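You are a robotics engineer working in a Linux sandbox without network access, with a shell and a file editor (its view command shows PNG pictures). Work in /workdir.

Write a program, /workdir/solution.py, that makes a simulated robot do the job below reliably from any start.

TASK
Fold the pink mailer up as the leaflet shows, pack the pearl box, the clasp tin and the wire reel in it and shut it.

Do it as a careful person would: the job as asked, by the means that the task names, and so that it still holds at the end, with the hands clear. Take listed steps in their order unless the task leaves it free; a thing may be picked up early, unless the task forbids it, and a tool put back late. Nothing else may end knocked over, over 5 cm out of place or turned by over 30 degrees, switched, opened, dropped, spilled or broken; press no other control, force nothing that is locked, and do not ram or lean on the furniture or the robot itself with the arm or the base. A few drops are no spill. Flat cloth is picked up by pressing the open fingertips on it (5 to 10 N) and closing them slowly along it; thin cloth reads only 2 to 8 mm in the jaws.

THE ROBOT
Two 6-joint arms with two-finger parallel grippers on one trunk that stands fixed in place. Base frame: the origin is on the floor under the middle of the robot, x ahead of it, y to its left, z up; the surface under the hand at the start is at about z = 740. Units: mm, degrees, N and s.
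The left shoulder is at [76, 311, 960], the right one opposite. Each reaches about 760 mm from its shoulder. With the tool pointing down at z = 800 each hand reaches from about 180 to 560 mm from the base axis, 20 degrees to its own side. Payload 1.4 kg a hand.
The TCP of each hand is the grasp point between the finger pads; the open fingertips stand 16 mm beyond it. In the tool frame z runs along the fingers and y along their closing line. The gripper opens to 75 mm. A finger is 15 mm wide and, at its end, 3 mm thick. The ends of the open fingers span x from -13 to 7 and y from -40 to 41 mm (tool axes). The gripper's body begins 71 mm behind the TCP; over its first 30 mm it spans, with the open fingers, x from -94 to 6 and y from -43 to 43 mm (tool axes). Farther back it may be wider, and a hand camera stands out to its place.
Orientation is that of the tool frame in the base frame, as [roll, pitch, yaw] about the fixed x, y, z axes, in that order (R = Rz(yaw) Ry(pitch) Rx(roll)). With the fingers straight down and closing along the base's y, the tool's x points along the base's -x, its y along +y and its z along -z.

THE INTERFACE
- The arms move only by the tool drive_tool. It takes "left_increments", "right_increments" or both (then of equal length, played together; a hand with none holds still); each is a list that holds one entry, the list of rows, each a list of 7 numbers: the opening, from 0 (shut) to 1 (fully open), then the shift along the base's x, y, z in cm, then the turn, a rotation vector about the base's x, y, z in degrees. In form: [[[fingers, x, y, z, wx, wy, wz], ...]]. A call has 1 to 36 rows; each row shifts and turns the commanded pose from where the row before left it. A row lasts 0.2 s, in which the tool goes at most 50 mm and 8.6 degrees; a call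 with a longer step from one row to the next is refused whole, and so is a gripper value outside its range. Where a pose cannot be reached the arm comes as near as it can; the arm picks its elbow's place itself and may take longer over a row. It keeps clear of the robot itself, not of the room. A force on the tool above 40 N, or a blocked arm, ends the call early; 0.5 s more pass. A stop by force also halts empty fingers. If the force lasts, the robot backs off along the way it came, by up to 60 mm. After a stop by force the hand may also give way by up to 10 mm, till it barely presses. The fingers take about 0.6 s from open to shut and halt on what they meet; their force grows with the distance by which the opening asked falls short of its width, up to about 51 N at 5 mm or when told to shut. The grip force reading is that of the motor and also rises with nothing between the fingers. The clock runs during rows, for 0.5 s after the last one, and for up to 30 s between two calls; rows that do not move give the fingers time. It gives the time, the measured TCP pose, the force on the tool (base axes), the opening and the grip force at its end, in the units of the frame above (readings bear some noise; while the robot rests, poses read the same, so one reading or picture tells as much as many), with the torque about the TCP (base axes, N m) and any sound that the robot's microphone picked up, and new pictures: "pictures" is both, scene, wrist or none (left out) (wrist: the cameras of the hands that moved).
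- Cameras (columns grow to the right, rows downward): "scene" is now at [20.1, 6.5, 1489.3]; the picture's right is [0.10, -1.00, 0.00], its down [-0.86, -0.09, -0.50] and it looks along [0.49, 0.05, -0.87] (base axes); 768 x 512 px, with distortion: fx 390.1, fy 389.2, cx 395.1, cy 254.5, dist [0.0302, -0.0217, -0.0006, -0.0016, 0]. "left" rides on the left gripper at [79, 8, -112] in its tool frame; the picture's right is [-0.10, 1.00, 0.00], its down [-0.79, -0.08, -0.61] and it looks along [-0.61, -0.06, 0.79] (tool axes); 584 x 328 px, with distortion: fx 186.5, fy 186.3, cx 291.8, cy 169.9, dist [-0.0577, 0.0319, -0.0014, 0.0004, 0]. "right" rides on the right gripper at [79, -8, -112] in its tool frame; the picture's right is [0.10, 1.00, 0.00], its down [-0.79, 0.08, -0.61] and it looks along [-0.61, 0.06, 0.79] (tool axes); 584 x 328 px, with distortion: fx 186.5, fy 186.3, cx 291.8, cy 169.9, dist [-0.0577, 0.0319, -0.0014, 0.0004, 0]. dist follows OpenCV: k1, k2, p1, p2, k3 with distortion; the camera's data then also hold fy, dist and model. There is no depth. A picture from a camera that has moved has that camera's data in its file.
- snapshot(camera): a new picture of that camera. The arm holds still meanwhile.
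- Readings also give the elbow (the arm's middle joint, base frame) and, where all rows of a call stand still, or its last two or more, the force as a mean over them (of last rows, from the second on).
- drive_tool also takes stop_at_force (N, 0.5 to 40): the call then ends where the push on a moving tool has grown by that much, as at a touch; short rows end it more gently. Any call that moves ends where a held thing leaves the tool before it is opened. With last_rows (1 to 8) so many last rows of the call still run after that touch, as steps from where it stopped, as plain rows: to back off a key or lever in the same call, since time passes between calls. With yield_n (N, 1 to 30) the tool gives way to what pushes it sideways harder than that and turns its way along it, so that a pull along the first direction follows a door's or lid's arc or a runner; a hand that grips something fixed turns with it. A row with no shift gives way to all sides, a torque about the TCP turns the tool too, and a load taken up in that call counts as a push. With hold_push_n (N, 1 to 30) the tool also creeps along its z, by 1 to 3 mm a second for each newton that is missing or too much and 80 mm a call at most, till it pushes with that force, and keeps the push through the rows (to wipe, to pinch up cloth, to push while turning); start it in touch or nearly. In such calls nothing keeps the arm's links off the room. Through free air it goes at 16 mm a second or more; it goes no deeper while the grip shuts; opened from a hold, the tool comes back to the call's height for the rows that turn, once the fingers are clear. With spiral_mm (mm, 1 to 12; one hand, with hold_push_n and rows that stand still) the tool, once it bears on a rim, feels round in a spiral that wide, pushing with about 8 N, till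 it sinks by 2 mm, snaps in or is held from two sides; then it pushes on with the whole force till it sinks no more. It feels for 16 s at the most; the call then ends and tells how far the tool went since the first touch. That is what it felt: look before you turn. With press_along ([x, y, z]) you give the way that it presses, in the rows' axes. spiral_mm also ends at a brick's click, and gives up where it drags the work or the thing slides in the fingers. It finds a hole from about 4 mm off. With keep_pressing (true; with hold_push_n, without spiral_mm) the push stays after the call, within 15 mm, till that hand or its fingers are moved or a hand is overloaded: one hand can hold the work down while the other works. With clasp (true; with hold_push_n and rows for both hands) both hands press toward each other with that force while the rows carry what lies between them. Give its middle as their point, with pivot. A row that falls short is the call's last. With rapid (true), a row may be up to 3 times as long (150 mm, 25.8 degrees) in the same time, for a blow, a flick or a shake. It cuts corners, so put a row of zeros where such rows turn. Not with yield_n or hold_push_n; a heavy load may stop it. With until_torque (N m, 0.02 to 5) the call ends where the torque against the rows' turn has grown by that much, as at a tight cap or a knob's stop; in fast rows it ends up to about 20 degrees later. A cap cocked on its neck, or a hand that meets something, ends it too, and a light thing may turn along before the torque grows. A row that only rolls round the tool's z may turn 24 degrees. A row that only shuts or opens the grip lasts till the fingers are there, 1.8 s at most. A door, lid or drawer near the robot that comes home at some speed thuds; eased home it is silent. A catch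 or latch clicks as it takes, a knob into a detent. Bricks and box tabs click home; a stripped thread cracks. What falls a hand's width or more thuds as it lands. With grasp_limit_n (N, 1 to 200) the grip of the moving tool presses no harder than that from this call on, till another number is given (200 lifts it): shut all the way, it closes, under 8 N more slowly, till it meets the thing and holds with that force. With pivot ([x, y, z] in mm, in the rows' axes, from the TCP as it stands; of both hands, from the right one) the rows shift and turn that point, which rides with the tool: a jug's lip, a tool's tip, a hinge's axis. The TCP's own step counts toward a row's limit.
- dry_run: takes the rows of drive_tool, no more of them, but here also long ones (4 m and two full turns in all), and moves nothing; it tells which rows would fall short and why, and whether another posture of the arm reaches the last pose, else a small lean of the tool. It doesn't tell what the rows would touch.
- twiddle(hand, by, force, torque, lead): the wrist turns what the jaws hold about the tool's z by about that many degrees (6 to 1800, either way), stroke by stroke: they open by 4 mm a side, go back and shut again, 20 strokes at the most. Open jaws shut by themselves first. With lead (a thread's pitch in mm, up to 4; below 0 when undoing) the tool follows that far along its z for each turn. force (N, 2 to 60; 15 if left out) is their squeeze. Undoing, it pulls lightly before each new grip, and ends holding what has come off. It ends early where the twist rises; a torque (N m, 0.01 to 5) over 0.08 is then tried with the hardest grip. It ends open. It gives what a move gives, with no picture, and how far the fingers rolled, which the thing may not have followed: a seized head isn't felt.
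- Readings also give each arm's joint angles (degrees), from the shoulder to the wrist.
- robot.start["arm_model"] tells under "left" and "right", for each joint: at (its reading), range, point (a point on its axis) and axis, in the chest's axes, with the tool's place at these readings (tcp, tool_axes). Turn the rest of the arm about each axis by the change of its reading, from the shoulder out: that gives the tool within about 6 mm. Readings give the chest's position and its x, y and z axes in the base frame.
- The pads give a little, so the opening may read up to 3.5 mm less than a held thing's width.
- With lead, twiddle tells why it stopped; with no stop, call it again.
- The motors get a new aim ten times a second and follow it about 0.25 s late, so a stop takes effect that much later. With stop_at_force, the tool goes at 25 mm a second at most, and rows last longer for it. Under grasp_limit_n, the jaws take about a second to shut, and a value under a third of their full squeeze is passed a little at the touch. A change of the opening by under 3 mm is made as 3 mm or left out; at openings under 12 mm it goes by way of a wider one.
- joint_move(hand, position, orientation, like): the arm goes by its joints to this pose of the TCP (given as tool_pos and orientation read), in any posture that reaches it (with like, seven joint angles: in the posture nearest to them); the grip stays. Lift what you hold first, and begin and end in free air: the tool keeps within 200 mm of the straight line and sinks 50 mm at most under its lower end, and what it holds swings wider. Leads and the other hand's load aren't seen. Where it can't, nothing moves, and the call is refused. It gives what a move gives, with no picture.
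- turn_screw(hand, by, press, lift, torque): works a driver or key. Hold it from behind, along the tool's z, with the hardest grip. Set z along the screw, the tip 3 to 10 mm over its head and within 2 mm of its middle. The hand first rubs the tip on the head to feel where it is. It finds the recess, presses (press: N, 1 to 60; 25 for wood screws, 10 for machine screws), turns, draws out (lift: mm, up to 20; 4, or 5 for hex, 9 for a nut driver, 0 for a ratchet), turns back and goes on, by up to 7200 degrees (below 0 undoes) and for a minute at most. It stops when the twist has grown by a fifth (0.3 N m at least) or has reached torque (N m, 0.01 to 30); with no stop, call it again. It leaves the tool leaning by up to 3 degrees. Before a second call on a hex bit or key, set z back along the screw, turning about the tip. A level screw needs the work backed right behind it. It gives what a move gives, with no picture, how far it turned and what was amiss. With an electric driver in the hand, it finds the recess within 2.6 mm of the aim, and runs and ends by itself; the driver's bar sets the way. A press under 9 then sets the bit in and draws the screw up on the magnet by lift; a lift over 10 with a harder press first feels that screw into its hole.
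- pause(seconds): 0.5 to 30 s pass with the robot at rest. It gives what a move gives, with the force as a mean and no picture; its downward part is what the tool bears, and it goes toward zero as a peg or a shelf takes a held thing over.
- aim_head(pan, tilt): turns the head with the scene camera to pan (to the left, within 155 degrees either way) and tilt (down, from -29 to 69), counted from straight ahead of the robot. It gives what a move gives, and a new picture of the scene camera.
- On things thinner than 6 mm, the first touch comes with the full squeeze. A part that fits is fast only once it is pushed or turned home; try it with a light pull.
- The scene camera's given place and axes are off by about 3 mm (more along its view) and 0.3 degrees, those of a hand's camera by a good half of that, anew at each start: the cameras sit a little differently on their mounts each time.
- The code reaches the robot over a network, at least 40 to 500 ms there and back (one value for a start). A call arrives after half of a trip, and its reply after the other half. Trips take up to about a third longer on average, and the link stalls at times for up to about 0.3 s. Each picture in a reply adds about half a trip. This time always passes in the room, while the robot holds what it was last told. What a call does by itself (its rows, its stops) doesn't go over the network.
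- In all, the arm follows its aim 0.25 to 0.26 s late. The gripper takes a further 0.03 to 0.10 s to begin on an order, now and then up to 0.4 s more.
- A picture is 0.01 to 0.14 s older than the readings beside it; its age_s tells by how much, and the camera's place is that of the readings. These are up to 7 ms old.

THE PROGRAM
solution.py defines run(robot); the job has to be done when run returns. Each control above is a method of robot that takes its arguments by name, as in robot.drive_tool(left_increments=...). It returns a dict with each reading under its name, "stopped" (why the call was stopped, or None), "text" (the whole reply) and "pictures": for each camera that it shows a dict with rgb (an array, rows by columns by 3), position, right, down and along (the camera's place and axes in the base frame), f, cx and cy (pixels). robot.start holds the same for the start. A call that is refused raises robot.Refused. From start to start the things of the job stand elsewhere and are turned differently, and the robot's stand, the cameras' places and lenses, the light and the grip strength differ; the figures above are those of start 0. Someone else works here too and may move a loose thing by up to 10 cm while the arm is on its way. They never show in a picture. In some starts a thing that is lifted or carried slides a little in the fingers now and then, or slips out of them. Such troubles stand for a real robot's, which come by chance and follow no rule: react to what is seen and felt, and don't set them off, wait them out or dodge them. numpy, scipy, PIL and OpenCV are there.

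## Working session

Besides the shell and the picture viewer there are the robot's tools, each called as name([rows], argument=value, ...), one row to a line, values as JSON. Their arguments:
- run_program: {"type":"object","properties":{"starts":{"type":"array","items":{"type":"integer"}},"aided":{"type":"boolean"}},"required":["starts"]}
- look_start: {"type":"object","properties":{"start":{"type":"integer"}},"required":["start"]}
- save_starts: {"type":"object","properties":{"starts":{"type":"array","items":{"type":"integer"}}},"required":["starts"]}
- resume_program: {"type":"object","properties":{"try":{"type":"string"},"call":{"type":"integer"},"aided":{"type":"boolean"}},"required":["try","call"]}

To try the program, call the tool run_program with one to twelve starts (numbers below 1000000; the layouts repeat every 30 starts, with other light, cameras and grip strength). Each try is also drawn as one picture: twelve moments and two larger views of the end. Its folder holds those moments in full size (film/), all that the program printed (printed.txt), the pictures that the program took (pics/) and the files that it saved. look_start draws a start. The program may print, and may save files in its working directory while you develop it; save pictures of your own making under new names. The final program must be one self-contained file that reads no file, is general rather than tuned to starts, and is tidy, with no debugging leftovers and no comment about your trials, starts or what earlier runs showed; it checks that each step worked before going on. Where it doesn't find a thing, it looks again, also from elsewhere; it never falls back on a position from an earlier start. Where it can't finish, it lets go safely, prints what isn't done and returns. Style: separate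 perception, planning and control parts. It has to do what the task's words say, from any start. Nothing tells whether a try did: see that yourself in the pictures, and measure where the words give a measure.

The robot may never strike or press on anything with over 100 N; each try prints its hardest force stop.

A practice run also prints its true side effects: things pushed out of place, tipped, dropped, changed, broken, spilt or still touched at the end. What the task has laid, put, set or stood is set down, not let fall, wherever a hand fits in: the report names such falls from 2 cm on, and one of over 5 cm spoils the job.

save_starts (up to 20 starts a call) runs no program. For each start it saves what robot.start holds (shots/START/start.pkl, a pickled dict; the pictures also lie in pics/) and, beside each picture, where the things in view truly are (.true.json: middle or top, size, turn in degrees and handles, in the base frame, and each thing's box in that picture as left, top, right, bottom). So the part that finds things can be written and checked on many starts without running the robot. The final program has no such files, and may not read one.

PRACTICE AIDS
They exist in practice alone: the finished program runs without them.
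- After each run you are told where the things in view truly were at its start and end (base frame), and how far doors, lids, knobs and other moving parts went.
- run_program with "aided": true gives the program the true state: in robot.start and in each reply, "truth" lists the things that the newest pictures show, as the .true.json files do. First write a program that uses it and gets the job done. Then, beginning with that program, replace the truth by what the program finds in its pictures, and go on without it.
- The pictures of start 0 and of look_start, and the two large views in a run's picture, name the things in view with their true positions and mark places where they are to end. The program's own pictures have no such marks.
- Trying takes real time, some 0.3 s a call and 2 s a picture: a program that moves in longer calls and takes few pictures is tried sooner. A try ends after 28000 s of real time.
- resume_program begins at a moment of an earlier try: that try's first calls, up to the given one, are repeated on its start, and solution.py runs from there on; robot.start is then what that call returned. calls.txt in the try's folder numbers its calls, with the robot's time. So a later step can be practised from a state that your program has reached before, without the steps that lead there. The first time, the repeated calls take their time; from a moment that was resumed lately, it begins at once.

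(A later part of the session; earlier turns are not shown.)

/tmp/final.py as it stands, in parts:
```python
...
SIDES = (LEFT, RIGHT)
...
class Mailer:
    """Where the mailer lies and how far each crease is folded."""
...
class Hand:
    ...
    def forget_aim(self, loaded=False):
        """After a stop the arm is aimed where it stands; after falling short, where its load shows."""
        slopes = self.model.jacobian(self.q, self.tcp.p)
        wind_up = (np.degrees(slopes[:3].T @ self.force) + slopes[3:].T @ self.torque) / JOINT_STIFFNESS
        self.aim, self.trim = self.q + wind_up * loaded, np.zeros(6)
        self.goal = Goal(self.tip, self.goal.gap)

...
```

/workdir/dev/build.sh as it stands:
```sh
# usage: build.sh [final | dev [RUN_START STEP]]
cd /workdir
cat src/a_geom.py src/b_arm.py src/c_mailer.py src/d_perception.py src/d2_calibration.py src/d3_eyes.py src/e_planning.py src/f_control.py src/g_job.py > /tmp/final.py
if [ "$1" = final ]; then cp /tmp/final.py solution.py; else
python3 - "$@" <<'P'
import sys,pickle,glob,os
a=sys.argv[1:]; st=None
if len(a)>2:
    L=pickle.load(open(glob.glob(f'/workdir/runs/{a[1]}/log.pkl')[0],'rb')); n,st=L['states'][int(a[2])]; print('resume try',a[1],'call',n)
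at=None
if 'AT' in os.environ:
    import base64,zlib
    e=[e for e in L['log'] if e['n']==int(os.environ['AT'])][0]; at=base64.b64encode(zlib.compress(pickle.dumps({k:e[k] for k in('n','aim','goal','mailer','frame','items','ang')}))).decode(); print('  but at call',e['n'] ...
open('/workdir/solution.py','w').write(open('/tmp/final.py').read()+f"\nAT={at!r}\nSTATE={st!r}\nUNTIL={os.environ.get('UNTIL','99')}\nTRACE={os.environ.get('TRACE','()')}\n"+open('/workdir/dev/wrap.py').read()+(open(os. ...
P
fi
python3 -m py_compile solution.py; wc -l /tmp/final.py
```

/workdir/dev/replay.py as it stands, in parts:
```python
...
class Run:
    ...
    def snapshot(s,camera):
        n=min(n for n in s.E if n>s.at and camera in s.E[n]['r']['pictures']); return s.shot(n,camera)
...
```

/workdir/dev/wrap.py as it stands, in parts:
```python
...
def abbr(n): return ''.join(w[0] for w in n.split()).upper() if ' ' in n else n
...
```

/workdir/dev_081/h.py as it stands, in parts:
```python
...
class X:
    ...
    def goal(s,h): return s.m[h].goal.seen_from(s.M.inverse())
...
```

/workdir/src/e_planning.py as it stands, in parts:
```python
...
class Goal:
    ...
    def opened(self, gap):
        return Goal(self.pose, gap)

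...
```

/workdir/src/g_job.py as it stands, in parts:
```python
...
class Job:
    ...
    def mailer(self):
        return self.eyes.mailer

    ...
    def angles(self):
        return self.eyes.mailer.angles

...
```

```bash
cd /workdir; sed -n '300,406p' runs/151_start86/calls.txt | awk '{printf "%s%s ", $1,substr($4,1,1)}'; cat > dev/xf.py <<'E'
_restore=restore
def restore(job,spy,state):
    step=_restore(job,spy,state)
    for h in SIDES: a=job.motion[h]; a.goal=a.goal.opened(a.gap*(a.gap>1)); a.forget_aim()
    spy.snapshot(camera='scene'); e=job.eyes
    e.mailer=Mailer(spy.M,{**e.mailer.angles,**{k:spy.ang[k] for k in spy.fresh}}); job.hands.frame=spy.M
    print({abbr(k):round(v) for k,v in e.mailer.angles.items() if abs(v)>3})
    return step
E
EXP=dev/xf.py UNTIL=8 sh dev/build.sh dev 153_start86 6
```

```text
300s 301d 302d 303d 304d 305d 306d 307d 308d 309d 310d 311d 312d 313p 314d 315d 316d 317d 318d 319d 320d 321d 322d 323d 324d 325p 326d 327d 328d 329d 330d 331d 332s 333s 334s 335d 336s 337d 338d 339d 340d 341d 342d 343d 344d 345d 346d 347d 348d 349d 350p 351d 352d 353d 354d 355d 356d 357d 358d 359d 360d 361d 362s 363s 364s 365d 366s 367d 368d 369d 370d 371d 372d 373d 374d 375d 376d 377d 378d 379s 380s 381s 382d 383s 384d 385d 386d 387d 388d 389d 390d 391d 392d 393d 394d 395d 396d 397d 398s 399s 400s 401d 402d 403d 404d 405d 406d resume try 153_start86 call 318
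2397 /tmp/final.py
```

```bash
cd /workdir && ls && ls src dev && wc -l src/*.py && cat dev/build.sh && cat dev/wrap.py
```

```text
__pycache__
dev
dev_081
geo0.py
ortho0.py
pics
runs
shots
solution.py
src
src_v0
src_v150
start0
dev:
build.sh
c1.py
c2.py
c3.py
c4.py
c5.py
c6.py
c7.py
cal.pkl
calib.txt
cam.py
clear.py
e1.py
e10.py
e11.py
e12.py
e13.py
e14.py
e15.py
e16.py
e17.py
e18.py
e19.py
e2.py
e20.py
e21.py
e22.py
e23.py
e24.py
e25.py
e26.py
e27.py
e28.py
e29.py
e3.py
e30.py
e31.py
e32.py
e33.py
e34.py
e35.py
e36.py
e37.py
e38.py
e39.py
e4.py
e5.py
e6.py
e7.py
e8.py
e9.py
ed.py
edges.py
fake.py
fakeall.py
flat.py
foreign.py
fp.py
h.py
itemeval.py
itemreg.py
items.py
j.py
kin.py
lag2.py
lags.py
last.sh
lay.py
lib0.py
lib1.py
low.py
mk.sh
model.py
mont.py
near.py
off.py
p0.py
pinches.py
pr.sh
replay.py
sheet.py
snaps.py
steps.py
t.py
t1.py
t2.py
t3.py
t4.py
t5.py
tableeval.py
tables.json
tips.py
tips2.py
tk.py
tk2.py
v.py
wrap.py
x0.py
x1.py
x2.py
x3.py
x4.py
x5.py
x6.py
x7.py
xf.py
xt.py

src:
a_geom.py
b_arm.py
c_mailer.py
d2_calibration.py
d3_eyes.py
d_perception.py
e_planning.py
f_control.py
g_job.py
   113 src/a_geom.py
   126 src/b_arm.py
   119 src/c_mailer.py
    85 src/d2_calibration.py
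    81 src/d3_eyes.py
   334 src/d_perception.py
   613 src/e_planning.py
   271 src/f_control.py
   655 src/g_job.py
  2397 total
# usage: build.sh [final | dev [RUN_START STEP]]
cd /workdir
cat src/a_geom.py src/b_arm.py src/c_mailer.py src/d_perception.py src/d2_calibration.py src/d3_eyes.py src/e_planning.py src/f_control.py src/g_job.py > /tmp/final.py
if [ "$1" = final ]; then cp /tmp/final.py solution.py; else
python3 - "$@" <<'P'
import sys,pickle,glob,os
a=sys.argv[1:]; st=None
if len(a)>2:
    L=pickle.load(open(glob.glob(f'/workdir/runs/{a[1]}/log.pkl')[0],'rb')); n,st=L['states'][int(a[2])]; print('resume try',a[1],'call',n)
at=None
if 'AT' in os.environ:
    import base64,zlib
    e=[e for e in L['log'] if e['n']==int(os.environ['AT'])][0]; at=base64.b64encode(zlib.compress(pickle.dumps({k:e[k] for k in('n','aim','goal','mailer','frame','items','ang')}))).decode(); print('  but at call',e['n'])
open('/workdir/solution.py','w').write(open('/tmp/final.py').read()+f"\nAT={at!r}\nSTATE={st!r}\nUNTIL={os.environ.get('UNTIL','99')}\nTRACE={os.environ.get('TRACE','()')}\n"+open('/workdir/dev/wrap.py').read()+(open(os.environ['EXP']).read() if 'EXP' in os.environ else ''))
P
fi
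python3 -m py_compile solution.py; wc -l /tmp/final.py
import pickle, base64, time, zlib, traceback, sys
np.set_printoptions(precision=0, suppress=True, linewidth=200)
def abbr(n): return ''.join(w[0] for w in n.split()).upper() if ' ' in n else n
def things(r):
    t=r.get('truth',[]); return t['things'] if isinstance(t,dict) else t
def freeze(o):
    if isinstance(o,(Pose,Goal,Mailer,Item,Table,Hold)): return ('@',type(o).__name__,freeze(vars(o)))
    if isinstance(o,dict): return {k:freeze(v) for k,v in o.items()}
    if isinstance(o,list): return [freeze(v) for v in o]
    return o
def thaw(o):
    if isinstance(o,tuple) and len(o)==3 and isinstance(o[0],str) and o[0]=='@': return globals()[o[1]](**thaw(o[2]))
    if isinstance(o,dict): return {k:thaw(v) for k,v in o.items()}
    if isinstance(o,list): return [thaw(v) for v in o]
    return o
class Spy:
    def __init__(s,robot): s.robot=robot; s.start=robot.start; s.Refused=robot.Refused; s.n=0; s.log=[]; s.ang={}; s.items={}; s.fresh=set(); s.M=None; s.raw=None; s.job=None; s.t=0; s.take(robot.start)
    def take(s,r):
        seen={}; s.t=r.get('time_s',s.t)
        for x in things(r):
            if x['name']=='pink mailer': s.M=on_table(*x['centre'][:2],x['yaw']); s.raw=x
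            elif 'now' in x: n=x['name'][12:]; n='tuck' if 'tuck' in n else n; s.ang[n]=x['now']; seen[n]=x
            elif 'pink' not in x['name']: s.items[x['name']]=x
        if not seen or s.M is None: return
        s.fresh=set(seen); ax=lambda n: s.M.R.T@vec(*seen[n]['axis'])
        def tilt(n,e):
            u=ax(n)*(-1 if 'right' in n else 1)*e; return np.degrees(np.arctan2(u[2],u[1]*e))
        def put(n,v):
            if n not in s.fresh and len(v): s.ang[n]=float(np.mean(v)); s.fresh.add(n)
        for end,e in END_SIGN.items(): put(end+' wall',[tilt(n,e) for n in seen if n.endswith(end+' ear')])
        if 'back wall' in s.fresh: put('lid',[wrap(tilt(n,1)-s.ang['back wall']) for n in seen if 'wing' in n])
    def where(s):
        f=sys._getframe(); o=[]
        while f:
            if isinstance(f.f_locals.get('self'),Job) and f.f_code.co_name not in('work','look','<lambda>'): o.append(f.f_code.co_name)
            f=f.f_back
        return o[0] if o else ''
    def __getattr__(s,k):
        def f(**kw):
            r=getattr(s.robot,k)(**kw); s.n+=1; s.take(r); j=s.job
            q={a:b for a,b in r.items() if a!='pictures'}; q['pictures']={c:{a:b for a,b in p.items() if a!='rgb'} for c,p in r.get('pictures',{}).items()}
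            s.log.append(dict(n=s.n,where=s.where(),call=k,r=q,ang=dict(s.ang),fresh=set(s.fresh),raw=s.raw,frame=freeze(j.hands.frame),mailer=freeze(j.eyes.mailer),items=freeze(j.eyes.items),
                goal={h:freeze(j.motion[h].goal) for h in SIDES},aim={h:j.motion[h].aim for h in SIDES},errors={h:j.motion[h].model.errors for h in SIDES},scene=j.eyes.calibration.scene_errors))
            odd=[x for x in r['text'].split('\n') if not x.startswith(('left_','right_','chest','head','time_s','left joints','right joints','stops so far'))]
            if odd and k not in('snapshot','aim_head'): print(' !',s.n,s.where(),' | '.join(odd)[:110])
            return r
        return f
def state_of(job,spy,step):
    e=job.eyes; d=dict(step=step,n=spy.n,ang=spy.ang,table=e.table,mailer=e.mailer,items=e.items,backdrop=e.backdrop,scene=e.calibration.scene_errors,packers=job.packers)
    for h in SIDES: a=job.motion[h]; d[h]=[a.model.errors,a.aim,a.trim,a.goal]
    return base64.b64encode(zlib.compress(pickle.dumps(freeze(d)))).decode()
def restore(job,spy,state):
    d=thaw(pickle.loads(zlib.decompress(base64.b64decode(state)))); e=job.eyes; spy.n=d['n']; spy.ang={**d['ang'],**spy.ang}
    e.table,e.mailer,e.items,e.backdrop,e.calibration.scene_errors,job.packers=[d[k] for k in('table','mailer','items','backdrop','scene','packers')]; job.hands.frame=e.mailer.frame
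    for h in SIDES: a=job.motion[h]; a.model.errors,a.aim,a.trim,a.goal=d[h]
    if AT:
        x=thaw(pickle.loads(zlib.decompress(base64.b64decode(AT)))); spy.n=x['n']; spy.ang={**x['ang'],**spy.ang}; e.mailer,e.items,job.hands.frame=x['mailer'],x['items'],x['frame']
        for h in SIDES: a=job.motion[h]; a.aim,a.goal=x['aim'][h],x['goal'][h]; a.trim=a.aim-a.aim_for(a.goal)
        job.steps=lambda: [('go',lambda: go(job))]*(d['step']+1)
    return d['step']
def run(robot):
    spy=Spy(robot); job=Job(spy); spy.job=job; first=restore(job,spy,STATE) if STATE else 0; states={}; V=open('verbose.txt','w'); looks=[]
    look=job.eyes.look; t0=time.process_time(); now=[first]
    def loud(expected=None,cameras=()):
        n0=spy.n; before=freeze(job.mailer); look(expected,cameras); m=job.mailer; f=m.frame
        looks.append(dict(n0=n0,n=spy.n,expected=expected,cameras=cameras,before=before,after=freeze(m),where=spy.where()))
        o=f'{spy.n} {spy.where()} {f.p[:2]} {yaw_of(f):.0f}'
        if spy.M: o+=f' d{f.p[:2]-spy.M.p[:2]} {wrap(yaw_of(f)-yaw_of(spy.M)):.0f} t{spy.raw["tilt"]}'
        print(o,*[f'{abbr(k)} {m.angles[k]:.0f}/{spy.ang.get(k,0):.0f}'+'?'*(k not in spy.fresh) for k in expected or ()],file=V)
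    job.eyes.look=loud
    init=Setback.__init__
    def noisy(self,*a): init(self,*a); print(' setback',spy.n,spy.where(),str(a[0])[:60]); print(' setback',spy.n,spy.where(),a,file=V)
    Setback.__init__=noisy
    play=job.motion._play
    def traced(*a,**k):
        play(*a,**k)
        if now[0] in TRACE: r=job.motion.reply; [spy.snapshot(camera=c) for c in ['scene']+[c for c in SIDES if c in TRACE]]; job.motion.reply=r
    job.motion._play=traced
    move=job.motion.move
    def split(paths,rest=0,**k):
        n=max(len(p) for p in paths.values())
        if now[0] not in TRACE or n<2: return move(paths,rest=rest,**k)
        for i in range(n): move({h:[p[min(i,len(p)-1)]] for h,p in paths.items()},rest=rest*(i==n-1),**k)
    job.motion.move=split
    work=job.work
    def counted(action,expected,done,trouble,*a,**k):
        def d():
            ok=done()
            if not ok or a and not a[0](): print(' redo',spy.n,trouble[4:],*[f'{abbr(k)} {job.angles[k]:.0f}/{spy.ang.get(k,0):.0f}' for k in expected])
            return ok
        if now[0] in TRACE and STATE: k['tries']=1
        work(action,expected,d,trouble,*a,**k)
    job.work=counted
    try:
        for i,(name,step) in enumerate(job.steps()):
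            if i<first: continue
            now[0]=i; states[i]=(spy.n,state_of(job,spy,i)); print('--',i,name,spy.n,spy.t,file=V)
            if i>UNTIL: break
            step()
        print('DONE',end=' ')
    except (Failure,Setback,robot.Refused) as e: print('FAILED step',now[0],spy.n,repr(e)[:150])
    except Exception: print(traceback.format_exc()[-900:])
    finally:
        pickle.dump(dict(log=spy.log,states=states,looks=looks,table=freeze(job.eyes.table),backdrop=job.eyes.backdrop),open('log.pkl','wb')); V.close()
        print(f'calls {spy.n} t {spy.t:.0f} cpu {time.process_time()-t0:.0f}')
```

```bash
cd /workdir && cat src/g_job.py
```

```text
# ======================================================================================
# The job
# ======================================================================================

class Job:
    """The steps of the job. Each is checked with the cameras and repeated if it has not worked."""

    def __init__(self, robot):
        self.robot = robot
        self.motion = Motion(robot)
        self.hands = Hands(self.motion)
        self.eyes = Eyes(robot, self.motion.hands)
        self.packers = {}

    def steps(self):
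        return [("finding the mailer and the three things", self.survey),
                ("clearing the space for the blank", self.clear_space),
                ("laying the blank square", self.lay_square),
                ("lifting the flaps off the table", self.lift_flaps),
                ("folding the back wall up", self.fold_back_wall),
                ("folding the front wall up", self.fold_front_wall),
                ("folding the four ears in", self.fold_ears),
                ("rolling and locking the left side wall", lambda: self.lock_side(LEFT)),
                ("rolling and locking the right side wall", lambda: self.lock_side(RIGHT)),
                ("packing the three things", self.pack),
                ("shutting the lid", self.shut)]

    # ---- Looking and checking -------------------------------------------------------

    @property
    def mailer(self):
        return self.eyes.mailer

    @property
    def angles(self):
        return self.eyes.mailer.angles

    def look(self, expected=None, cameras=SIDES):
        self.eyes.look(expected, cameras)
        self.hands.frame = self.mailer.frame

    def confirm(self):
        """With a hand about to touch the mailer: makes sure that it has not been moved meanwhile."""
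        if self.eyes.mailer_has_moved():
            raise Setback("the mailer has been moved")

    def attempt(self, action, expected, cameras=SIDES):
        """Tries an action, and looks at the creases that it should have changed."""
        try:
            action()
        except Setback:
            self.hands.withdraw()
        self.look(expected, cameras)

    def work(self, action, expected, done, trouble, well=lambda: True, cameras=SIDES, tries=3):
        """Repeats an action till it is well done."""
        for _ in range(tries):
            self.attempt(action, expected, cameras)
            if done() and well():
                return
        if not done():
            raise Failure(trouble)

    def unchanged(self, *creases):
        return {name: self.angles[name] for name in creases}

    def survey(self):
        self.eyes.turn_head()
        for place in (clear_of_table, gate, clear_of_table):
            self.hands.rest(place)
            if self.eyes.survey():
                break
        else:
            raise Failure("the flat mailer is not to be seen")
        self.calibrate(FIRST_VIEWS)
        self.find(self.eyes.items)

    def calibrate(self, views):
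        """Shows the blank to the hand cameras from several sides, to learn how the arms truly stand."""
        for _ in range(3):
            sightings = []
            for view in views:
                with suppress(Setback):
                    self.motion.travel({side: viewpoint(side, view) for side in SIDES}, rest=2, pictures="wrist")
                    sightings += [self.eyes.mailer_sight(side, self.motion.reply) for side in SIDES]
            self.hands.rest(clear_of_table)
            before = self.mailer.frame
            self.look()
            if apart(before, self.mailer.frame) < 3:
                self.eyes.calibrate([self.eyes.mailer_sight(Eyes.SCENE)] + sightings)
                self.hands.frame = self.mailer.frame
                return
        raise Failure("the blank does not lie still")

    def find(self, items):
        """Looks for the items with one camera after another, and from other places, till all are seen."""
        for place, pan in ((clear_of_table, 0), (gate, 0), (clear_of_table, 25), (gate, -25)):
            self.hands.rest(place)
            if pan:
                self.eyes.turn_head(pan)
            for camera in (Eyes.SCENE,) + SIDES:
                items = items and self.eyes.spot(camera, items)
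            if pan:
                self.eyes.turn_head()
            if not items:
                return
        raise Failure("not to be seen: " + ", ".join(item.name for item in items))

    # ---- Moving the items -----------------------------------------------------------

    def pick(self, side, item, planner):
        """Takes an item off the table, after one more look at it from just above."""
        grasp = planner(self.motion[side].model, item)
        if grasp is None:
            raise Setback("the item is out of reach")
        goal = Goal(grasp.pose, OPEN_GAP)
        self.motion.travel({side: goal.shifted(z=70)})
        for _ in range(3):
            before = item.pose.p
            unseen = self.eyes.spot(side, [item]) and self.eyes.spot(Eyes.SCENE, [item])
            if unseen or np.linalg.norm(item.pose.p - before) > 30:
                raise Setback("the item has been moved")
            goal = goal.shifted(*item.pose.p - before)
            if np.linalg.norm(item.pose.p - before) < 10:
                break
            self.motion.move({side: [goal.shifted(z=70)]})
        self.motion.move({side: [goal.shifted(z=22)]})
        self.motion.land(side, goal)
        self.motion.set_gap({side: 0}, limit=30)
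        self.motion.move({side: [goal.opened(0).shifted(z=45)]})
        self.check_grip(side, item)

    def holds(self, side, item):
        return abs(self.motion[side].gap - item.width + 2) < 6

    def check_grip(self, side, item):
        if not self.holds(side, item):
            raise Setback("the item is not in the jaws")

    def set_down(self, side, item, spot):
        """Sets the held item on the table, pointing away from the arm's foot."""
        hand = self.motion[side]
        heading = heading_from(hand.model, spot)
        elevation = np.degrees(np.arcsin(-hand.goal.pose.R[2, 2]))
        goal = Goal(around_item(spot, pointing(heading, elevation), TABLE_Z))
        self.motion.travel({side: goal.shifted(z=45)})
        self.check_grip(side, item)
        self.motion.move({side: [goal.shifted(z=16)]})
        self.motion.land(side, goal.shifted(z=1))
        self.motion.set_gap({side: OPEN_GAP})
        self.motion.move({side: [goal.opened(OPEN_GAP).shifted(z=70)]})
        item.pose = on_table(*spot[:2], heading)

    def break_off(self, side, item):
        """After a setback with an item: puts it back if it is still held, and looks for it."""
        with suppress(Setback):
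            self.motion.move({side: [Goal(self.motion[side].tip, self.motion[side].goal.gap).shifted(z=50)]})
            if self.holds(side, item):
                self.set_down(side, item, item.pose.p)
        self.find([item])

    def park(self, item, area):
        """Sees to it that an item lies outside the area, and so that it can be taken for packing."""
        side = self.packers[item.name]
        model, others = self.motion[side].model, [other for other in self.eyes.items if other is not item]
        for _ in range(6):
            grasp = plan_packing_grasp(model, item)
            if room_from(area, item.pose.p) > 35 and grasp and grasp.cost < 25:
                return
            spot = plan_parking(model, item, others, area, self.eyes.table)
            if spot is None:
                break
            try:
                self.pick(side, item, plan_grasp)
                self.set_down(side, item, spot)
                self.find([item])
            except Setback:
                self.break_off(side, item)
        raise Failure(f"the {item.name} cannot be moved out of the way")

    def clear_space(self):
        self.packers = packing_hands(self.eyes.items)
        for item in self.eyes.items:
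            self.park(item, working_area(self.mailer, self.eyes.table))

    def is_packed(self, item):
        x, y, _ = self.mailer.frame.inverse().apply(item.pose.p)
        return abs(x) < HALF_WIDTH - 15 and abs(y) < HALF_DEPTH - 10

    def put_in(self, side, item):
        way = packing_way(side, item)
        self.hands.travel({side: way[0]})
        self.check_grip(side, item)
        self.confirm()
        self.hands.move(side, way[1:-1], speed=90)
        self.motion.land(side, way[-1].seen_from(self.mailer.frame))
        self.check_grip(side, item)
        gap = self.motion[side].gap + 9
        self.motion.set_gap({side: gap})
        item.pose = on_table(*self.mailer.frame.apply(way[-1].pose.p)[:2], yaw_of(self.mailer.frame) + 90)
        self.hands.move(side, [goal.opened(gap) for goal in way[-3:0:-1]])
        self.hands.rest(gate)
        self.eyes.spot(Eyes.SCENE, [item])

    def pack(self):
        for item in self.eyes.items:
            side = self.packers[item.name]
            for _ in range(6):
                if self.is_packed(item):
                    break
                try:
                    if plan_packing_grasp(self.motion[side].model, item) is None:
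                        self.park(item, working_area(self.mailer, self.eyes.table))
                    self.pick(side, item, plan_packing_grasp)
                    self.put_in(side, item)
                except Setback:
                    self.break_off(side, item)
                    self.hands.rest(gate)
                    self.look()
            if not self.is_packed(item):
                raise Failure(f"the {item.name} is not in the box")

    # ---- Moving the mailer ----------------------------------------------------------

    def slide(self, place, tolerance=12):
        """Drags the mailer by two flat panels till it lies at the place."""
        models = {side: self.motion[side].model for side in SIDES}
        for _ in range(12):
            target = short_of_leaflet(self.mailer, place, self.eyes.table)
            if apart(self.mailer.frame, target) < tolerance:
                return
            tracks = plan_slide(models, self.mailer, target, self.eyes.table)
            if tracks is None:
                break
            try:
                self.drag(tracks)
            except Setback:
                self.hands.withdraw()
            self.hands.rest(clear_of_table)
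            self.look()
        raise Failure("the mailer cannot be slid into place")

    def drag(self, tracks):
        starts = {side: Goal(poses[0]) for side, poses in tracks.items()}
        self.motion.travel({side: start.shifted(z=70) for side, start in starts.items()})
        self.confirm()
        self.motion.move({side: [start.shifted(z=6)] for side, start in starts.items()})
        self.motion.settle(*SIDES, tolerance=2)
        self.motion.move({side: dragging(poses) for side, poses in tracks.items()}, speed=70, keep_trim=True)
        ends = {side: Goal(Pose(self.motion[side].tip.p, start.pose.R)) for side, start in starts.items()}
        self.motion.move({side: [end.pushing(-5 * EZ), end.shifted(z=5), end.shifted(z=70)]
                          for side, end in ends.items()}, speed=80)

    def bring_to(self, place, tolerance=16):
        """Brings the mailer back to a place, by its front wall if that stands."""
        if self.angles["front wall"] < 70:
            self.slide(place, tolerance)
        elif apart(self.mailer.frame, place) > tolerance:
            self.take_front_wall(LEFT if self.mailer.frame.p[1] > place.p[1] else RIGHT, place)
            self.hands.let_go()
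            self.hands.rest(gate)
            self.look()

    def lay_square(self):
        self.slide(square_place(self.eyes.table))
        self.calibrate(CLOSE_VIEWS)

    def hold_down(self, hold):
        self.hands.travel({hold.side: hold.way[0]})
        self.confirm()
        self.hands.press_down(hold)

    def finish(self, side):
        """Takes the working hand away, and then the holding one."""
        self.hands.rest(gate, [side])
        self.hands.let_go()
        self.hands.rest(gate)

    # ---- Folding --------------------------------------------------------------------

    def lift_flaps(self):
        self.lift_flap(FRONT_PINCH, square_place(self.eyes.table), 18, 18)
        for pinch in HEM_PINCHES:
            self.lift_flap(pinch, square_place(self.eyes.table), 30)

    def lift_flap(self, pinch, place, tolerance, enough=16):
        def action():
            self.slide(place, tolerance)
            self.pinch_up(pinch)

        self.work(action, {pinch.name: enough + 2},
                  lambda: self.angles[pinch.name] > 12, f"the {pinch.name} stays flat",
                  lambda: self.angles[pinch.name] > enough, cameras=[pinch.side], tries=8)

    def pinch_up(self, pinch):
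        side, hand = pinch.side, self.motion[pinch.side]
        self.hands.rest(clear_of_table, [OTHER[side]])
        self.hands.travel({side: pinch.start().shifted(z=60)})
        self.confirm()
        landed = self.seat_pinch(pinch)
        width = hand.gap + 2
        with suppress(Setback):
            self.hands.move(side, [pinch.swung(landed, angle, width) for angle in pinch.SWING],
                            keep_trim=True, speed=32, rest=13)
        self.hands.move(side, pinch.release(landed, width, min(FULL_GAP, hand.gap + 12)), keep_trim=True, speed=80)

    def seat_pinch(self, pinch):
        """Shuts the jaws on the flap's edge; their gap shows if the inner one is behind the crease."""
        side, hand = pinch.side, self.motion[pinch.side]
        length = pinch.panel.length * cos(self.angles[pinch.name])
        inward = 0.7 * (pinch.panel.length - length)
        for tries_left in (2, 1, 0):
            start = pinch.start(inward)
            self.hands.move(side, [start.shifted(z=10)])
            self.motion.settle(side)
            self.hands.bear_on(side, pinch.landed(start))
            landed = self.hands.tip(side)
            shut = pinch.swung(landed, 0, pinch.span, share=0.8)
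            self.hands.move(side, [replace(shut, gap=gap) for gap in np.linspace(pinch.gap, shut.gap, 9)],
                            keep_trim=True, rest=3, grasp_limit_n=pinch.SQUEEZE)
            behind = hand.gap + 1.5 - length
            if not (-4 < behind < 2.5 and tries_left):
                return landed
            self.hands.move(side, [Goal(landed, pinch.gap)], keep_trim=True, rest=3)
            inward += min(4, pinch.BEHIND - behind)

    def fold_back_wall(self):
        self.work(self.lift_back_wall, {"back wall": 52, "lid": 3, "right lid wing": 0},
                  lambda: self.angles["back wall"] > 38, "the back wall does not rise", tries=5)
        expected = {"back wall": 86, "lid": 0, "left back ear": -9, "right back ear": -9}
        expected.update(self.unchanged("right lid wing", "front wall"))
        tops = iter((151, 154, 157))
        self.work(lambda: self.tip_back_wall(next(tops)), expected,
                  lambda: self.angles["back wall"] > 76, "the back wall does not stay up",
< truncated lines 335-380 >
...front_wall, {"front wall": 42, **self.unchanged("back wall", "lid")},
                  lambda: self.angles["front wall"] > 30, "the front wall does not rise", tries=4)
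        expected = {"front wall": 86, "left front ear": -14, "right front ear": -14}
        self.work(self.tip_front_wall, {**expected, **self.unchanged("back wall", "lid")},
                  lambda: self.angles["front wall"] > 72, "the front wall does not stay up",
                  lambda: self.angles["front wall"] > 84)

    def lift_front_wall(self, top=72):
        """Raises the front wall by its edge, far enough for a fingertip to get under it."""
        self.bring_to(WORK_PLACE)
        self.hold_down(FRONT_HOLD)
        rest = self.angles["front wall"]
        start = on_front_edge(max(12, rest - 3), rest).shifted(y=-18)
        self.hands.approach(RIGHT, [start.shifted(z=70), start], 1.5)
        for angle in np.linspace(rest, top, 6):
            self.hands.push([on_front_edge(angle, rest)], speed=50, keep_trim=True)
            along_wall = self.hands.frame.R @ vec(0, -cos(angle), sin(angle))
            self.motion.settle(RIGHT, tolerance=3, tries=2, ignore=along_wall)
        self.motion.wait(3)
        end = on_front_edge(top - 20, rest)
        self.hands.push([end, end.shifted(0, -22, -4), end.shifted(20, -25, 60)], speed=80)
        self.finish(RIGHT)

    def tip_front_wall(self, top=151):
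        """Bends the front wall far inward, from where it springs back upright."""
        self.bring_to(WORK_PLACE)
        self.hold_down(FRONT_HOLD)
        rest = self.angles["front wall"]
        arc = [under_front_wall(angle, rest) for angle in np.linspace(rest, top, 10)]
        start = arc[0].shifted(y=-26)
        self.hands.approach(RIGHT, [start.shifted(30, 5, 75), start.shifted(z=25), start])
        self.hands.push(arc, speed=60)
        self.motion.settle(RIGHT)
        self.motion.wait(6)
        end = under_front_wall(80, 90)
        self.hands.push([under_front_wall(angle, 88) for angle in (135, 120, 105, 90)]
                        + [end.shifted(y=-15), end.shifted(40, -15, 60)], speed=80)
        self.finish(RIGHT)

    def open_ears(self, side):
        return [end for end in (BACK, FRONT) if self.angles[f"{side} {end} ear"] < 72]

    def fold_ears(self):
        for side in SIDES:
            expected = {f"{side} {end} ear": 86 for end in (BACK, FRONT)}
            expected.update(self.unchanged("back wall", "front wall", "lid"))
            self.work(lambda: self.turn_ears_in(side), expected,
                      lambda: not self.open_ears(side), f"the {side} ears do not stay in")

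    def turn_ears_in(self, side, top=152):
        self.bring_to(EAR_PLACE, 14)
        self.hold_down(SIDE_HOLDS[OTHER[side]])
        for end in (BACK, FRONT) if BACK in self.open_ears(side) else (FRONT,):
            wall = self.angles[end + " wall"]
            done = behind_ear(side, end, wall, 70, 90)
            self.hands.approach(side, way_behind_ear(side, end, wall, min(0, self.angles[f"{side} {end} ear"])))
            self.hands.push([behind_ear(side, end, wall, angle) for angle in (0, 20, 45, 70, 90, 110, 130, 140, top)],
                            speed=60)
            self.motion.settle(side, ignore=EZ)
            self.motion.wait(4)
            self.hands.push([behind_ear(side, end, wall, angle, 90) for angle in (130, 110, 90)]
                            + [done, done.shifted(SIGN[side] * 70, -20, 50)], speed=80)
        self.finish(side)

    def side_stands(self, side):
        outer, top, inner = (self.angles[f"{side} {name}"] for name in HEM)
        return outer > 80 and outer + top + inner > 215

    def lock_side(self, side):
        hem = {name: angle for name, angle in locked_side(side).items() if "ear" not in name}
        expected = {**hem, "back wall": 90, "front wall": 90, **self.unchanged("lid", side + " lid wing")}
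        self.motion.clicks = 0
        for _ in range(4):
            self.attempt(lambda: self.roll_side(side), expected)
            if self.side_stands(side) and self.motion.clicks < TABS:
                self.attempt(lambda: self.press_side(side), expected)
            if self.side_stands(side) and self.motion.clicks >= TABS:
                self.eyes.mailer = self.mailer.folded(locked_side(side))
                return
        raise Failure(f"the {side} side wall does not lock")

    def roll_side(self, side):
        self.bring_to(WORK_PLACE)
        self.hold_down(SIDE_HOLDS[OTHER[side]])
        outer, top, inner = (self.angles[f"{side} {name}"] for name in HEM)
        if outer < 70 and not self.side_stands(OTHER[side]):
            for end in (BACK, FRONT):
                self.right_wall(side, end)
        if self.angles[side + " lid wing"] > 8:
            self.flatten_wing(side)
        way, goals = plan_roll(side, outer, top + inner)
        self.hands.approach(side, way, 1.2)
        self.hands.move(side, goals[:1], speed=40, keep_trim=True)
        self.hands.push(goals, speed=50)
        self.motion.settle(side)
        self.motion.wait(3)
        self.snap_tabs(side)
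        free = rolled(side, 30 if self.motion.clicks >= TABS else 60)
        self.hands.move(side, [free], rest=3, keep_trim=True)
        self.hands.move(side, [free.backed(75), free.backed(75).shifted(SIGN[side] * 30, 0, 25)])
        self.finish(side)

    def snap_tabs(self, side):
        """Pinches the wall flat, then drags its inner half down with a light grip till the tabs click."""
        shut = rolled(side, 0)
        for grip in (8, 12, 6):
            self.hands.move(side, [shut.opened(gap) for gap in (26, 21, 16, 0)],
                            speed=40, keep_trim=True, rest=5, grasp_limit_n=200)
            if self.motion[side].gap < 4 * CARD and self.motion.clicks < TABS:
                self.motion.set_gap({side: 0}, limit=grip)
                self.hands.move(side, [shut.pushing(24 * vec(0, sin(20), -cos(20)))], speed=40, keep_trim=True, rest=4)
                self.hands.move(side, [shut], speed=80, keep_trim=True)
            self.motion.set_gap({side: 30}, limit=200)
            if self.motion.clicks >= TABS:
                return
            self.motion.settle(side, tolerance=2)

    def press_side(self, side):
        """Pushes down on a wall that stands with its tabs at their slots."""
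        top = on_wall_top(side)
        way = [top.shifted(SIGN[side] * 60, -15, 40), top.shifted(z=8)]
        self.hands.approach(side, way, 1.2)
        self.hands.bear_on(side, on_wall_top(side, 10))
        self.motion.wait(1)
        self.hands.move(side, [top], speed=60, keep_trim=True)
        self.hands.move(side, way[::-1])
        self.hands.rest(gate)

    def right_wall(self, side, end):
        """Nudges a wall almost upright, so that its ear lies where the side wall will close over it."""
        s, start, done = SIGN[side], righting(side, end, 60), righting(side, end, 74)
        clear, top = {BACK: ((s * 65, -15, 10), 86), FRONT: ((s * 20, -10, 60), 88)}[end]
        self.hands.approach(side, [start.shifted(*clear), start], 3)
        self.hands.push([righting(side, end, angle) for angle in (70, top - 6)], speed=50)
        self.motion.settle(side)
        self.hands.move(side, [righting(side, end, top)], speed=20, keep_trim=True)
        self.motion.settle(side)
        self.hands.push([done, done.shifted(*clear)])
        self.hands.rest(gate, [side])

    def flatten_wing(self, side):
        """Bends a wing back out of the way of the hand that rolls the side wall."""
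        self.hands.travel({side: before_wing(side, 45).backed(50)})
        self.hands.move(side, [before_wing(side, angle) for angle in (45, 15, -18)], speed=60)
        self.motion.settle(side, tolerance=2)
        self.motion.wait(2)
        self.hands.move(side, [before_wing(side, 20), before_wing(side, 20).backed(70)])

    # ---- Shutting -------------------------------------------------------------------

    def shut(self):
        wings = [side + " lid wing" for side in SIDES]
        self.look(self.unchanged("lid", "tuck", *wings))
        self.work(self.curl_tuck, {"lid": -3, "tuck": 47},
                  lambda: self.angles["tuck"] > 34, "the tuck stays straight")
        self.work(self.lower_wings_in, {"lid": 36, "tuck": 62, **dict.fromkeys(wings, 87)},
                  lambda: lid_lean(self.mailer) > 26 and min(self.angles[name] for name in wings) > 62,
                  "the lid's wings do not stay inside")
        self.work(self.tuck_in, {"lid": 63, "tuck": 105},
                  lambda: lid_lean(self.mailer) > 52 and self.angles["tuck"] > 85, "the tuck does not go in")
        self.work(self.press_lid, {"lid": 90, "tuck": 88},
                  lambda: lid_lean(self.mailer) > 85, "the lid does not stay shut")
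        self.hands.rest(clear_of_table)

    def take_front_wall(self, side, place):
        """Takes the box by its front wall, slides it to the place and holds it there."""
        open_grip = front_wall_grip(side, 36)
        self.hands.travel({side: open_grip.backed(70)})
        self.confirm()
        self.hands.move(side, [open_grip])
        self.motion.settle(side)
        self.motion.set_gap({side: 0}, limit=200)
        hold = Hold(side, front_wall_grip(side).pushing(-9 * EZ), [open_grip.backed(70), open_grip])
        self.hands.hold = hold
        self.carried_to(place)
        self.hands.move(side, [front_wall_grip(side)], speed=60)
        self.motion.settle(side)
        self.hands.move(side, [hold.goal], keep_trim=True)
        self.look()

    def carried_to(self, place):
        """Notes that the box goes to a place, and with it what it holds."""
        shift = place @ self.mailer.frame.inverse()
        for item in filter(self.is_packed, self.eyes.items):
            item.pose = shift @ item.pose
        self.eyes.mailer, self.hands.frame = self.mailer.placed(place), place

    def curl_tuck(self, top=106, lean=-25):
        """Gives the tuck a set, with the lid leaning back so that it keeps none itself."""
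        self.take_front_wall(LEFT, CURLING_PLACE)
        self.hands.approach(RIGHT, way_onto_tuck(lid_lean(self.mailer), self.angles["tuck"]), 1.2)
        self.motion.set_gap({RIGHT: 0}, limit=200)
        shares = np.linspace(0, 1, 8)[1:]
        self.hands.push([curling(lean * share, top * share, loaded=True) for share in shares], speed=70)
        self.motion.settle(RIGHT, tolerance=2)
        self.motion.wait(3)
        stages = ((0.8 * lean, 0.8 * top), (-10, 66), (5, 56), (12, 50), (4, 41), (3, 44))
        way_back = [curling(*stage) for stage in stages]
        self.hands.push(way_back + [way_back[-1].opened(30), way_back[-1].opened(30).backed(85)], speed=70)
        self.finish(RIGHT)

    def lower_wings_in(self, low=37):
        """Both hands fold the wings in and lower the lid by them; then one hand takes it on down."""
        self.bring_to(CURLING_PLACE, 25)
        lean, wings = lid_lean(self.mailer), {side: max(3, self.angles[side + " lid wing"]) for side in SIDES}
        starts = {side: wing_grip(side, wings[side], lean, 48) for side in SIDES}
        self.hands.travel({side: start.backed(42) for side, start in starts.items()})
        self.confirm()
        self.hands.move_both({side: [start] for side, start in starts.items()}, speed=80)
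        self.motion.settle(*SIDES, tolerance=1.5)
        self.take_wings(*SIDES)
        self.motion.move({side: folding_wing(side, wings[side], lean, self.mailer.frame) for side in SIDES}, speed=70)
        self.carried_to(WORK_PLACE)
        self.motion.settle(*SIDES, tolerance=2, tries=1)
        self.hands.move_both({side: [wing_grip(side, WING_IN, angle, down=1.5) for angle in (20, 28, low)]
                              for side in SIDES}, speed=50, rest=2)
        self.hands.move(LEFT, [wing_grip(LEFT, WING_IN, low, down=2.5)], keep_trim=True)
        self.leave_wing(RIGHT, low)
        self.look({"lid": low - 4, **self.unchanged("tuck"), "left lid wing": 90, "right lid wing": 87}, [RIGHT])
        ridge = on_ridge(lid_lean(self.mailer))
        self.hands.approach(RIGHT, [ridge.shifted(70, -10, 30), ridge.shifted(z=22), ridge.shifted(z=8)], 1.2)
        self.hands.move(RIGHT, [ridge.pushing(-3 * EZ)], speed=30, keep_trim=True)
        self.leave_wing(LEFT, low)
        self.hands.move(RIGHT, [on_ridge(angle, 3) for angle in (42, 50, 58)], speed=30, keep_trim=True, rest=15)
        self.hands.move(RIGHT, [on_ridge(56), on_ridge(50).shifted(z=4), on_ridge(38).shifted(z=25)], speed=25)
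        self.hands.rest(gate)

    def leave_wing(self, side, lean):
        slack = wing_grip(side, 90, lean)
        self.hands.move(side, [slack, slack.opened(12)], rest=2)
        out = slack.opened(12).backed(28)
        self.hands.move(side, [out, out.shifted(SIGN[side] * 45, 0, 25)], speed=60)
        self.hands.rest(gate, [side])

    def tuck_in(self):
        lean, tuck = lid_lean(self.mailer), self.angles["tuck"]
        start, hold = astride_ridge(lean, tuck, wide=True), backstop()
        self.hands.travel({LEFT: hold.way[0], RIGHT: start.shifted(85, -10, 40)})
        self.confirm()
        self.hands.move_both({LEFT: hold.way[1:], RIGHT: [start.shifted(z=35), start.shifted(z=8)]})
        self.motion.settle(*SIDES)
        self.hands.hold = hold
        stages = curling_in(lean, tuck)
        for stage in stages:
            self.hands.push([stage], speed=30, keep_trim=True)
        self.motion.settle(RIGHT, tolerance=3, tries=2)
        self.look()
        if np.linalg.norm(self.hands.tip(RIGHT).p - stages[-1].pose.p) > 16:
            raise Setback("the box has slid from under the jaws")
        self.hands.push([astride_ridge(60, 120, 3.8, 1.2), astride_ridge(76, 113, 4.5)], speed=30, keep_trim=True)
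        self.motion.settle(RIGHT, tolerance=2, tries=2)
        self.hands.push([off_tuck(80, 5.5)], speed=40, keep_trim=True, rest=12)
        self.hands.move(RIGHT, [off_tuck(68), off_tuck(68).shifted(z=70)], speed=50)
        self.finish(RIGHT)

    def press_lid(self):
        start = on_lid(lid_lean(self.mailer))
        self.hands.approach(RIGHT, [start.shifted(60, -10, 45), start.shifted(z=35), start.shifted(z=8)])
        stages = ((max(lid_lean(self.mailer), 72), 2), (82, 3), (92, 6), (92, 12))
        self.hands.move(RIGHT, [on_lid(*stage) for stage in stages], speed=30, keep_trim=True, rest=20)
        self.hands.move(RIGHT, [on_lid(92), on_lid(90).shifted(z=50)], speed=30)
        self.hands.rest(gate)


def run(robot):
    job = Job(robot)
    steps = job.steps()
    for index, (_, step) in enumerate(steps):
        try:
            step()
        except (Failure, Setback, robot.Refused) as trouble:
            with suppress(robot.Refused):
                job.hands.withdraw()
            print(f"Stopped: {trouble}. Not done: " + "; ".join(name for name, _ in steps[index:]) + ".")
            return
    print("The mailer is folded, packed and shut.")
```

```bash
cd /workdir && sed -n 333,383p src/g_job.py
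```

```text
        self.work(lambda: self.tip_back_wall(next(tops)), expected,
                  lambda: self.angles["back wall"] > 76, "the back wall does not stay up",
                  lambda: self.angles["back wall"] > 86)

    def lift_back_wall(self, top=102):
        """Raises the back wall by the lid's wing, far enough for a finger to get behind it."""
        place = lifting_place(self.eyes.table)
        if self.angles["back wall"] < 8 and self.angles["right lid wing"] < 12:
            self.lift_flap(WING_PINCH, place, 14)
        self.slide(place, 30)
        self.hands.rest(clear_of_table)
        self.hold_down(LIFT_HOLD)
        rest, sprung = max(0, self.angles["back wall"]), 0.55 * top
        way = way_onto_wing(rest, self.angles["right lid wing"])
        self.hands.approach(RIGHT, way[:2], 1.5)
        self.hands.move(RIGHT, way[2:], speed=50, keep_trim=True)
        self.take_wings(RIGHT)
        self.hands.push([lifting(angle, rest=rest) for angle in np.linspace(rest, top, 10)[1:]], speed=70)
        self.motion.settle(RIGHT, tolerance=2)
        self.motion.wait(5)
        free = lifting(sprung, 3, 24)
        self.hands.push([lifting(angle, rest=sprung) for angle in (90, 75)]
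                        + [free.opened(0), free, free.backed(50)], speed=70)
        self.finish(RIGHT)

    def take_wings(self, *sides):
        self.motion.set_gap(dict.fromkeys(sides, 0), limit=200)
        if min(self.motion[side].gap for side in sides) < CARD / 3:
            raise Setback("a wing is not in the jaws")

    def tip_back_wall(self, top):
        """Bends the back wall far forward, from where it springs back upright."""
        self.slide(TIPPING_PLACE, 16)
        self.hands.rest(gate)
        self.hold_down(BACK_HOLD)
        rest = self.angles["back wall"]
        self.hands.approach(RIGHT, way_behind_back_wall(rest))
        self.hands.move(RIGHT, [behind_back_wall(angle, rest) for angle in np.linspace(rest, 106, 5)], speed=60)
        self.motion.settle(RIGHT, tolerance=2)
        self.hands.move(RIGHT, [behind_back_wall(angle, rest) for angle in np.linspace(115, 151, 5)], speed=60)
        self.hands.push_harder(RIGHT, back_wall_under, top)
        self.motion.wait(6)
        self.hands.move(RIGHT, [behind_back_wall(angle, 88) for angle in (135, 120, 105, 90)]
                        + way_behind_back_wall(86)[::-1], speed=80)
        self.finish(RIGHT)

    def fold_front_wall(self):
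        self.work(self.lift_front_wall, {"front wall": 42, **self.unchanged("back wall", "lid")},
                  lambda: self.angles["front wall"] > 30, "the front wall does not rise", tries=4)
        expected = {"front wall": 86, "left front ear": -14, "right front ear": -14}
        self.work(self.tip_front_wall, {**expected, **self.unchanged("back wall", "lid")},
```

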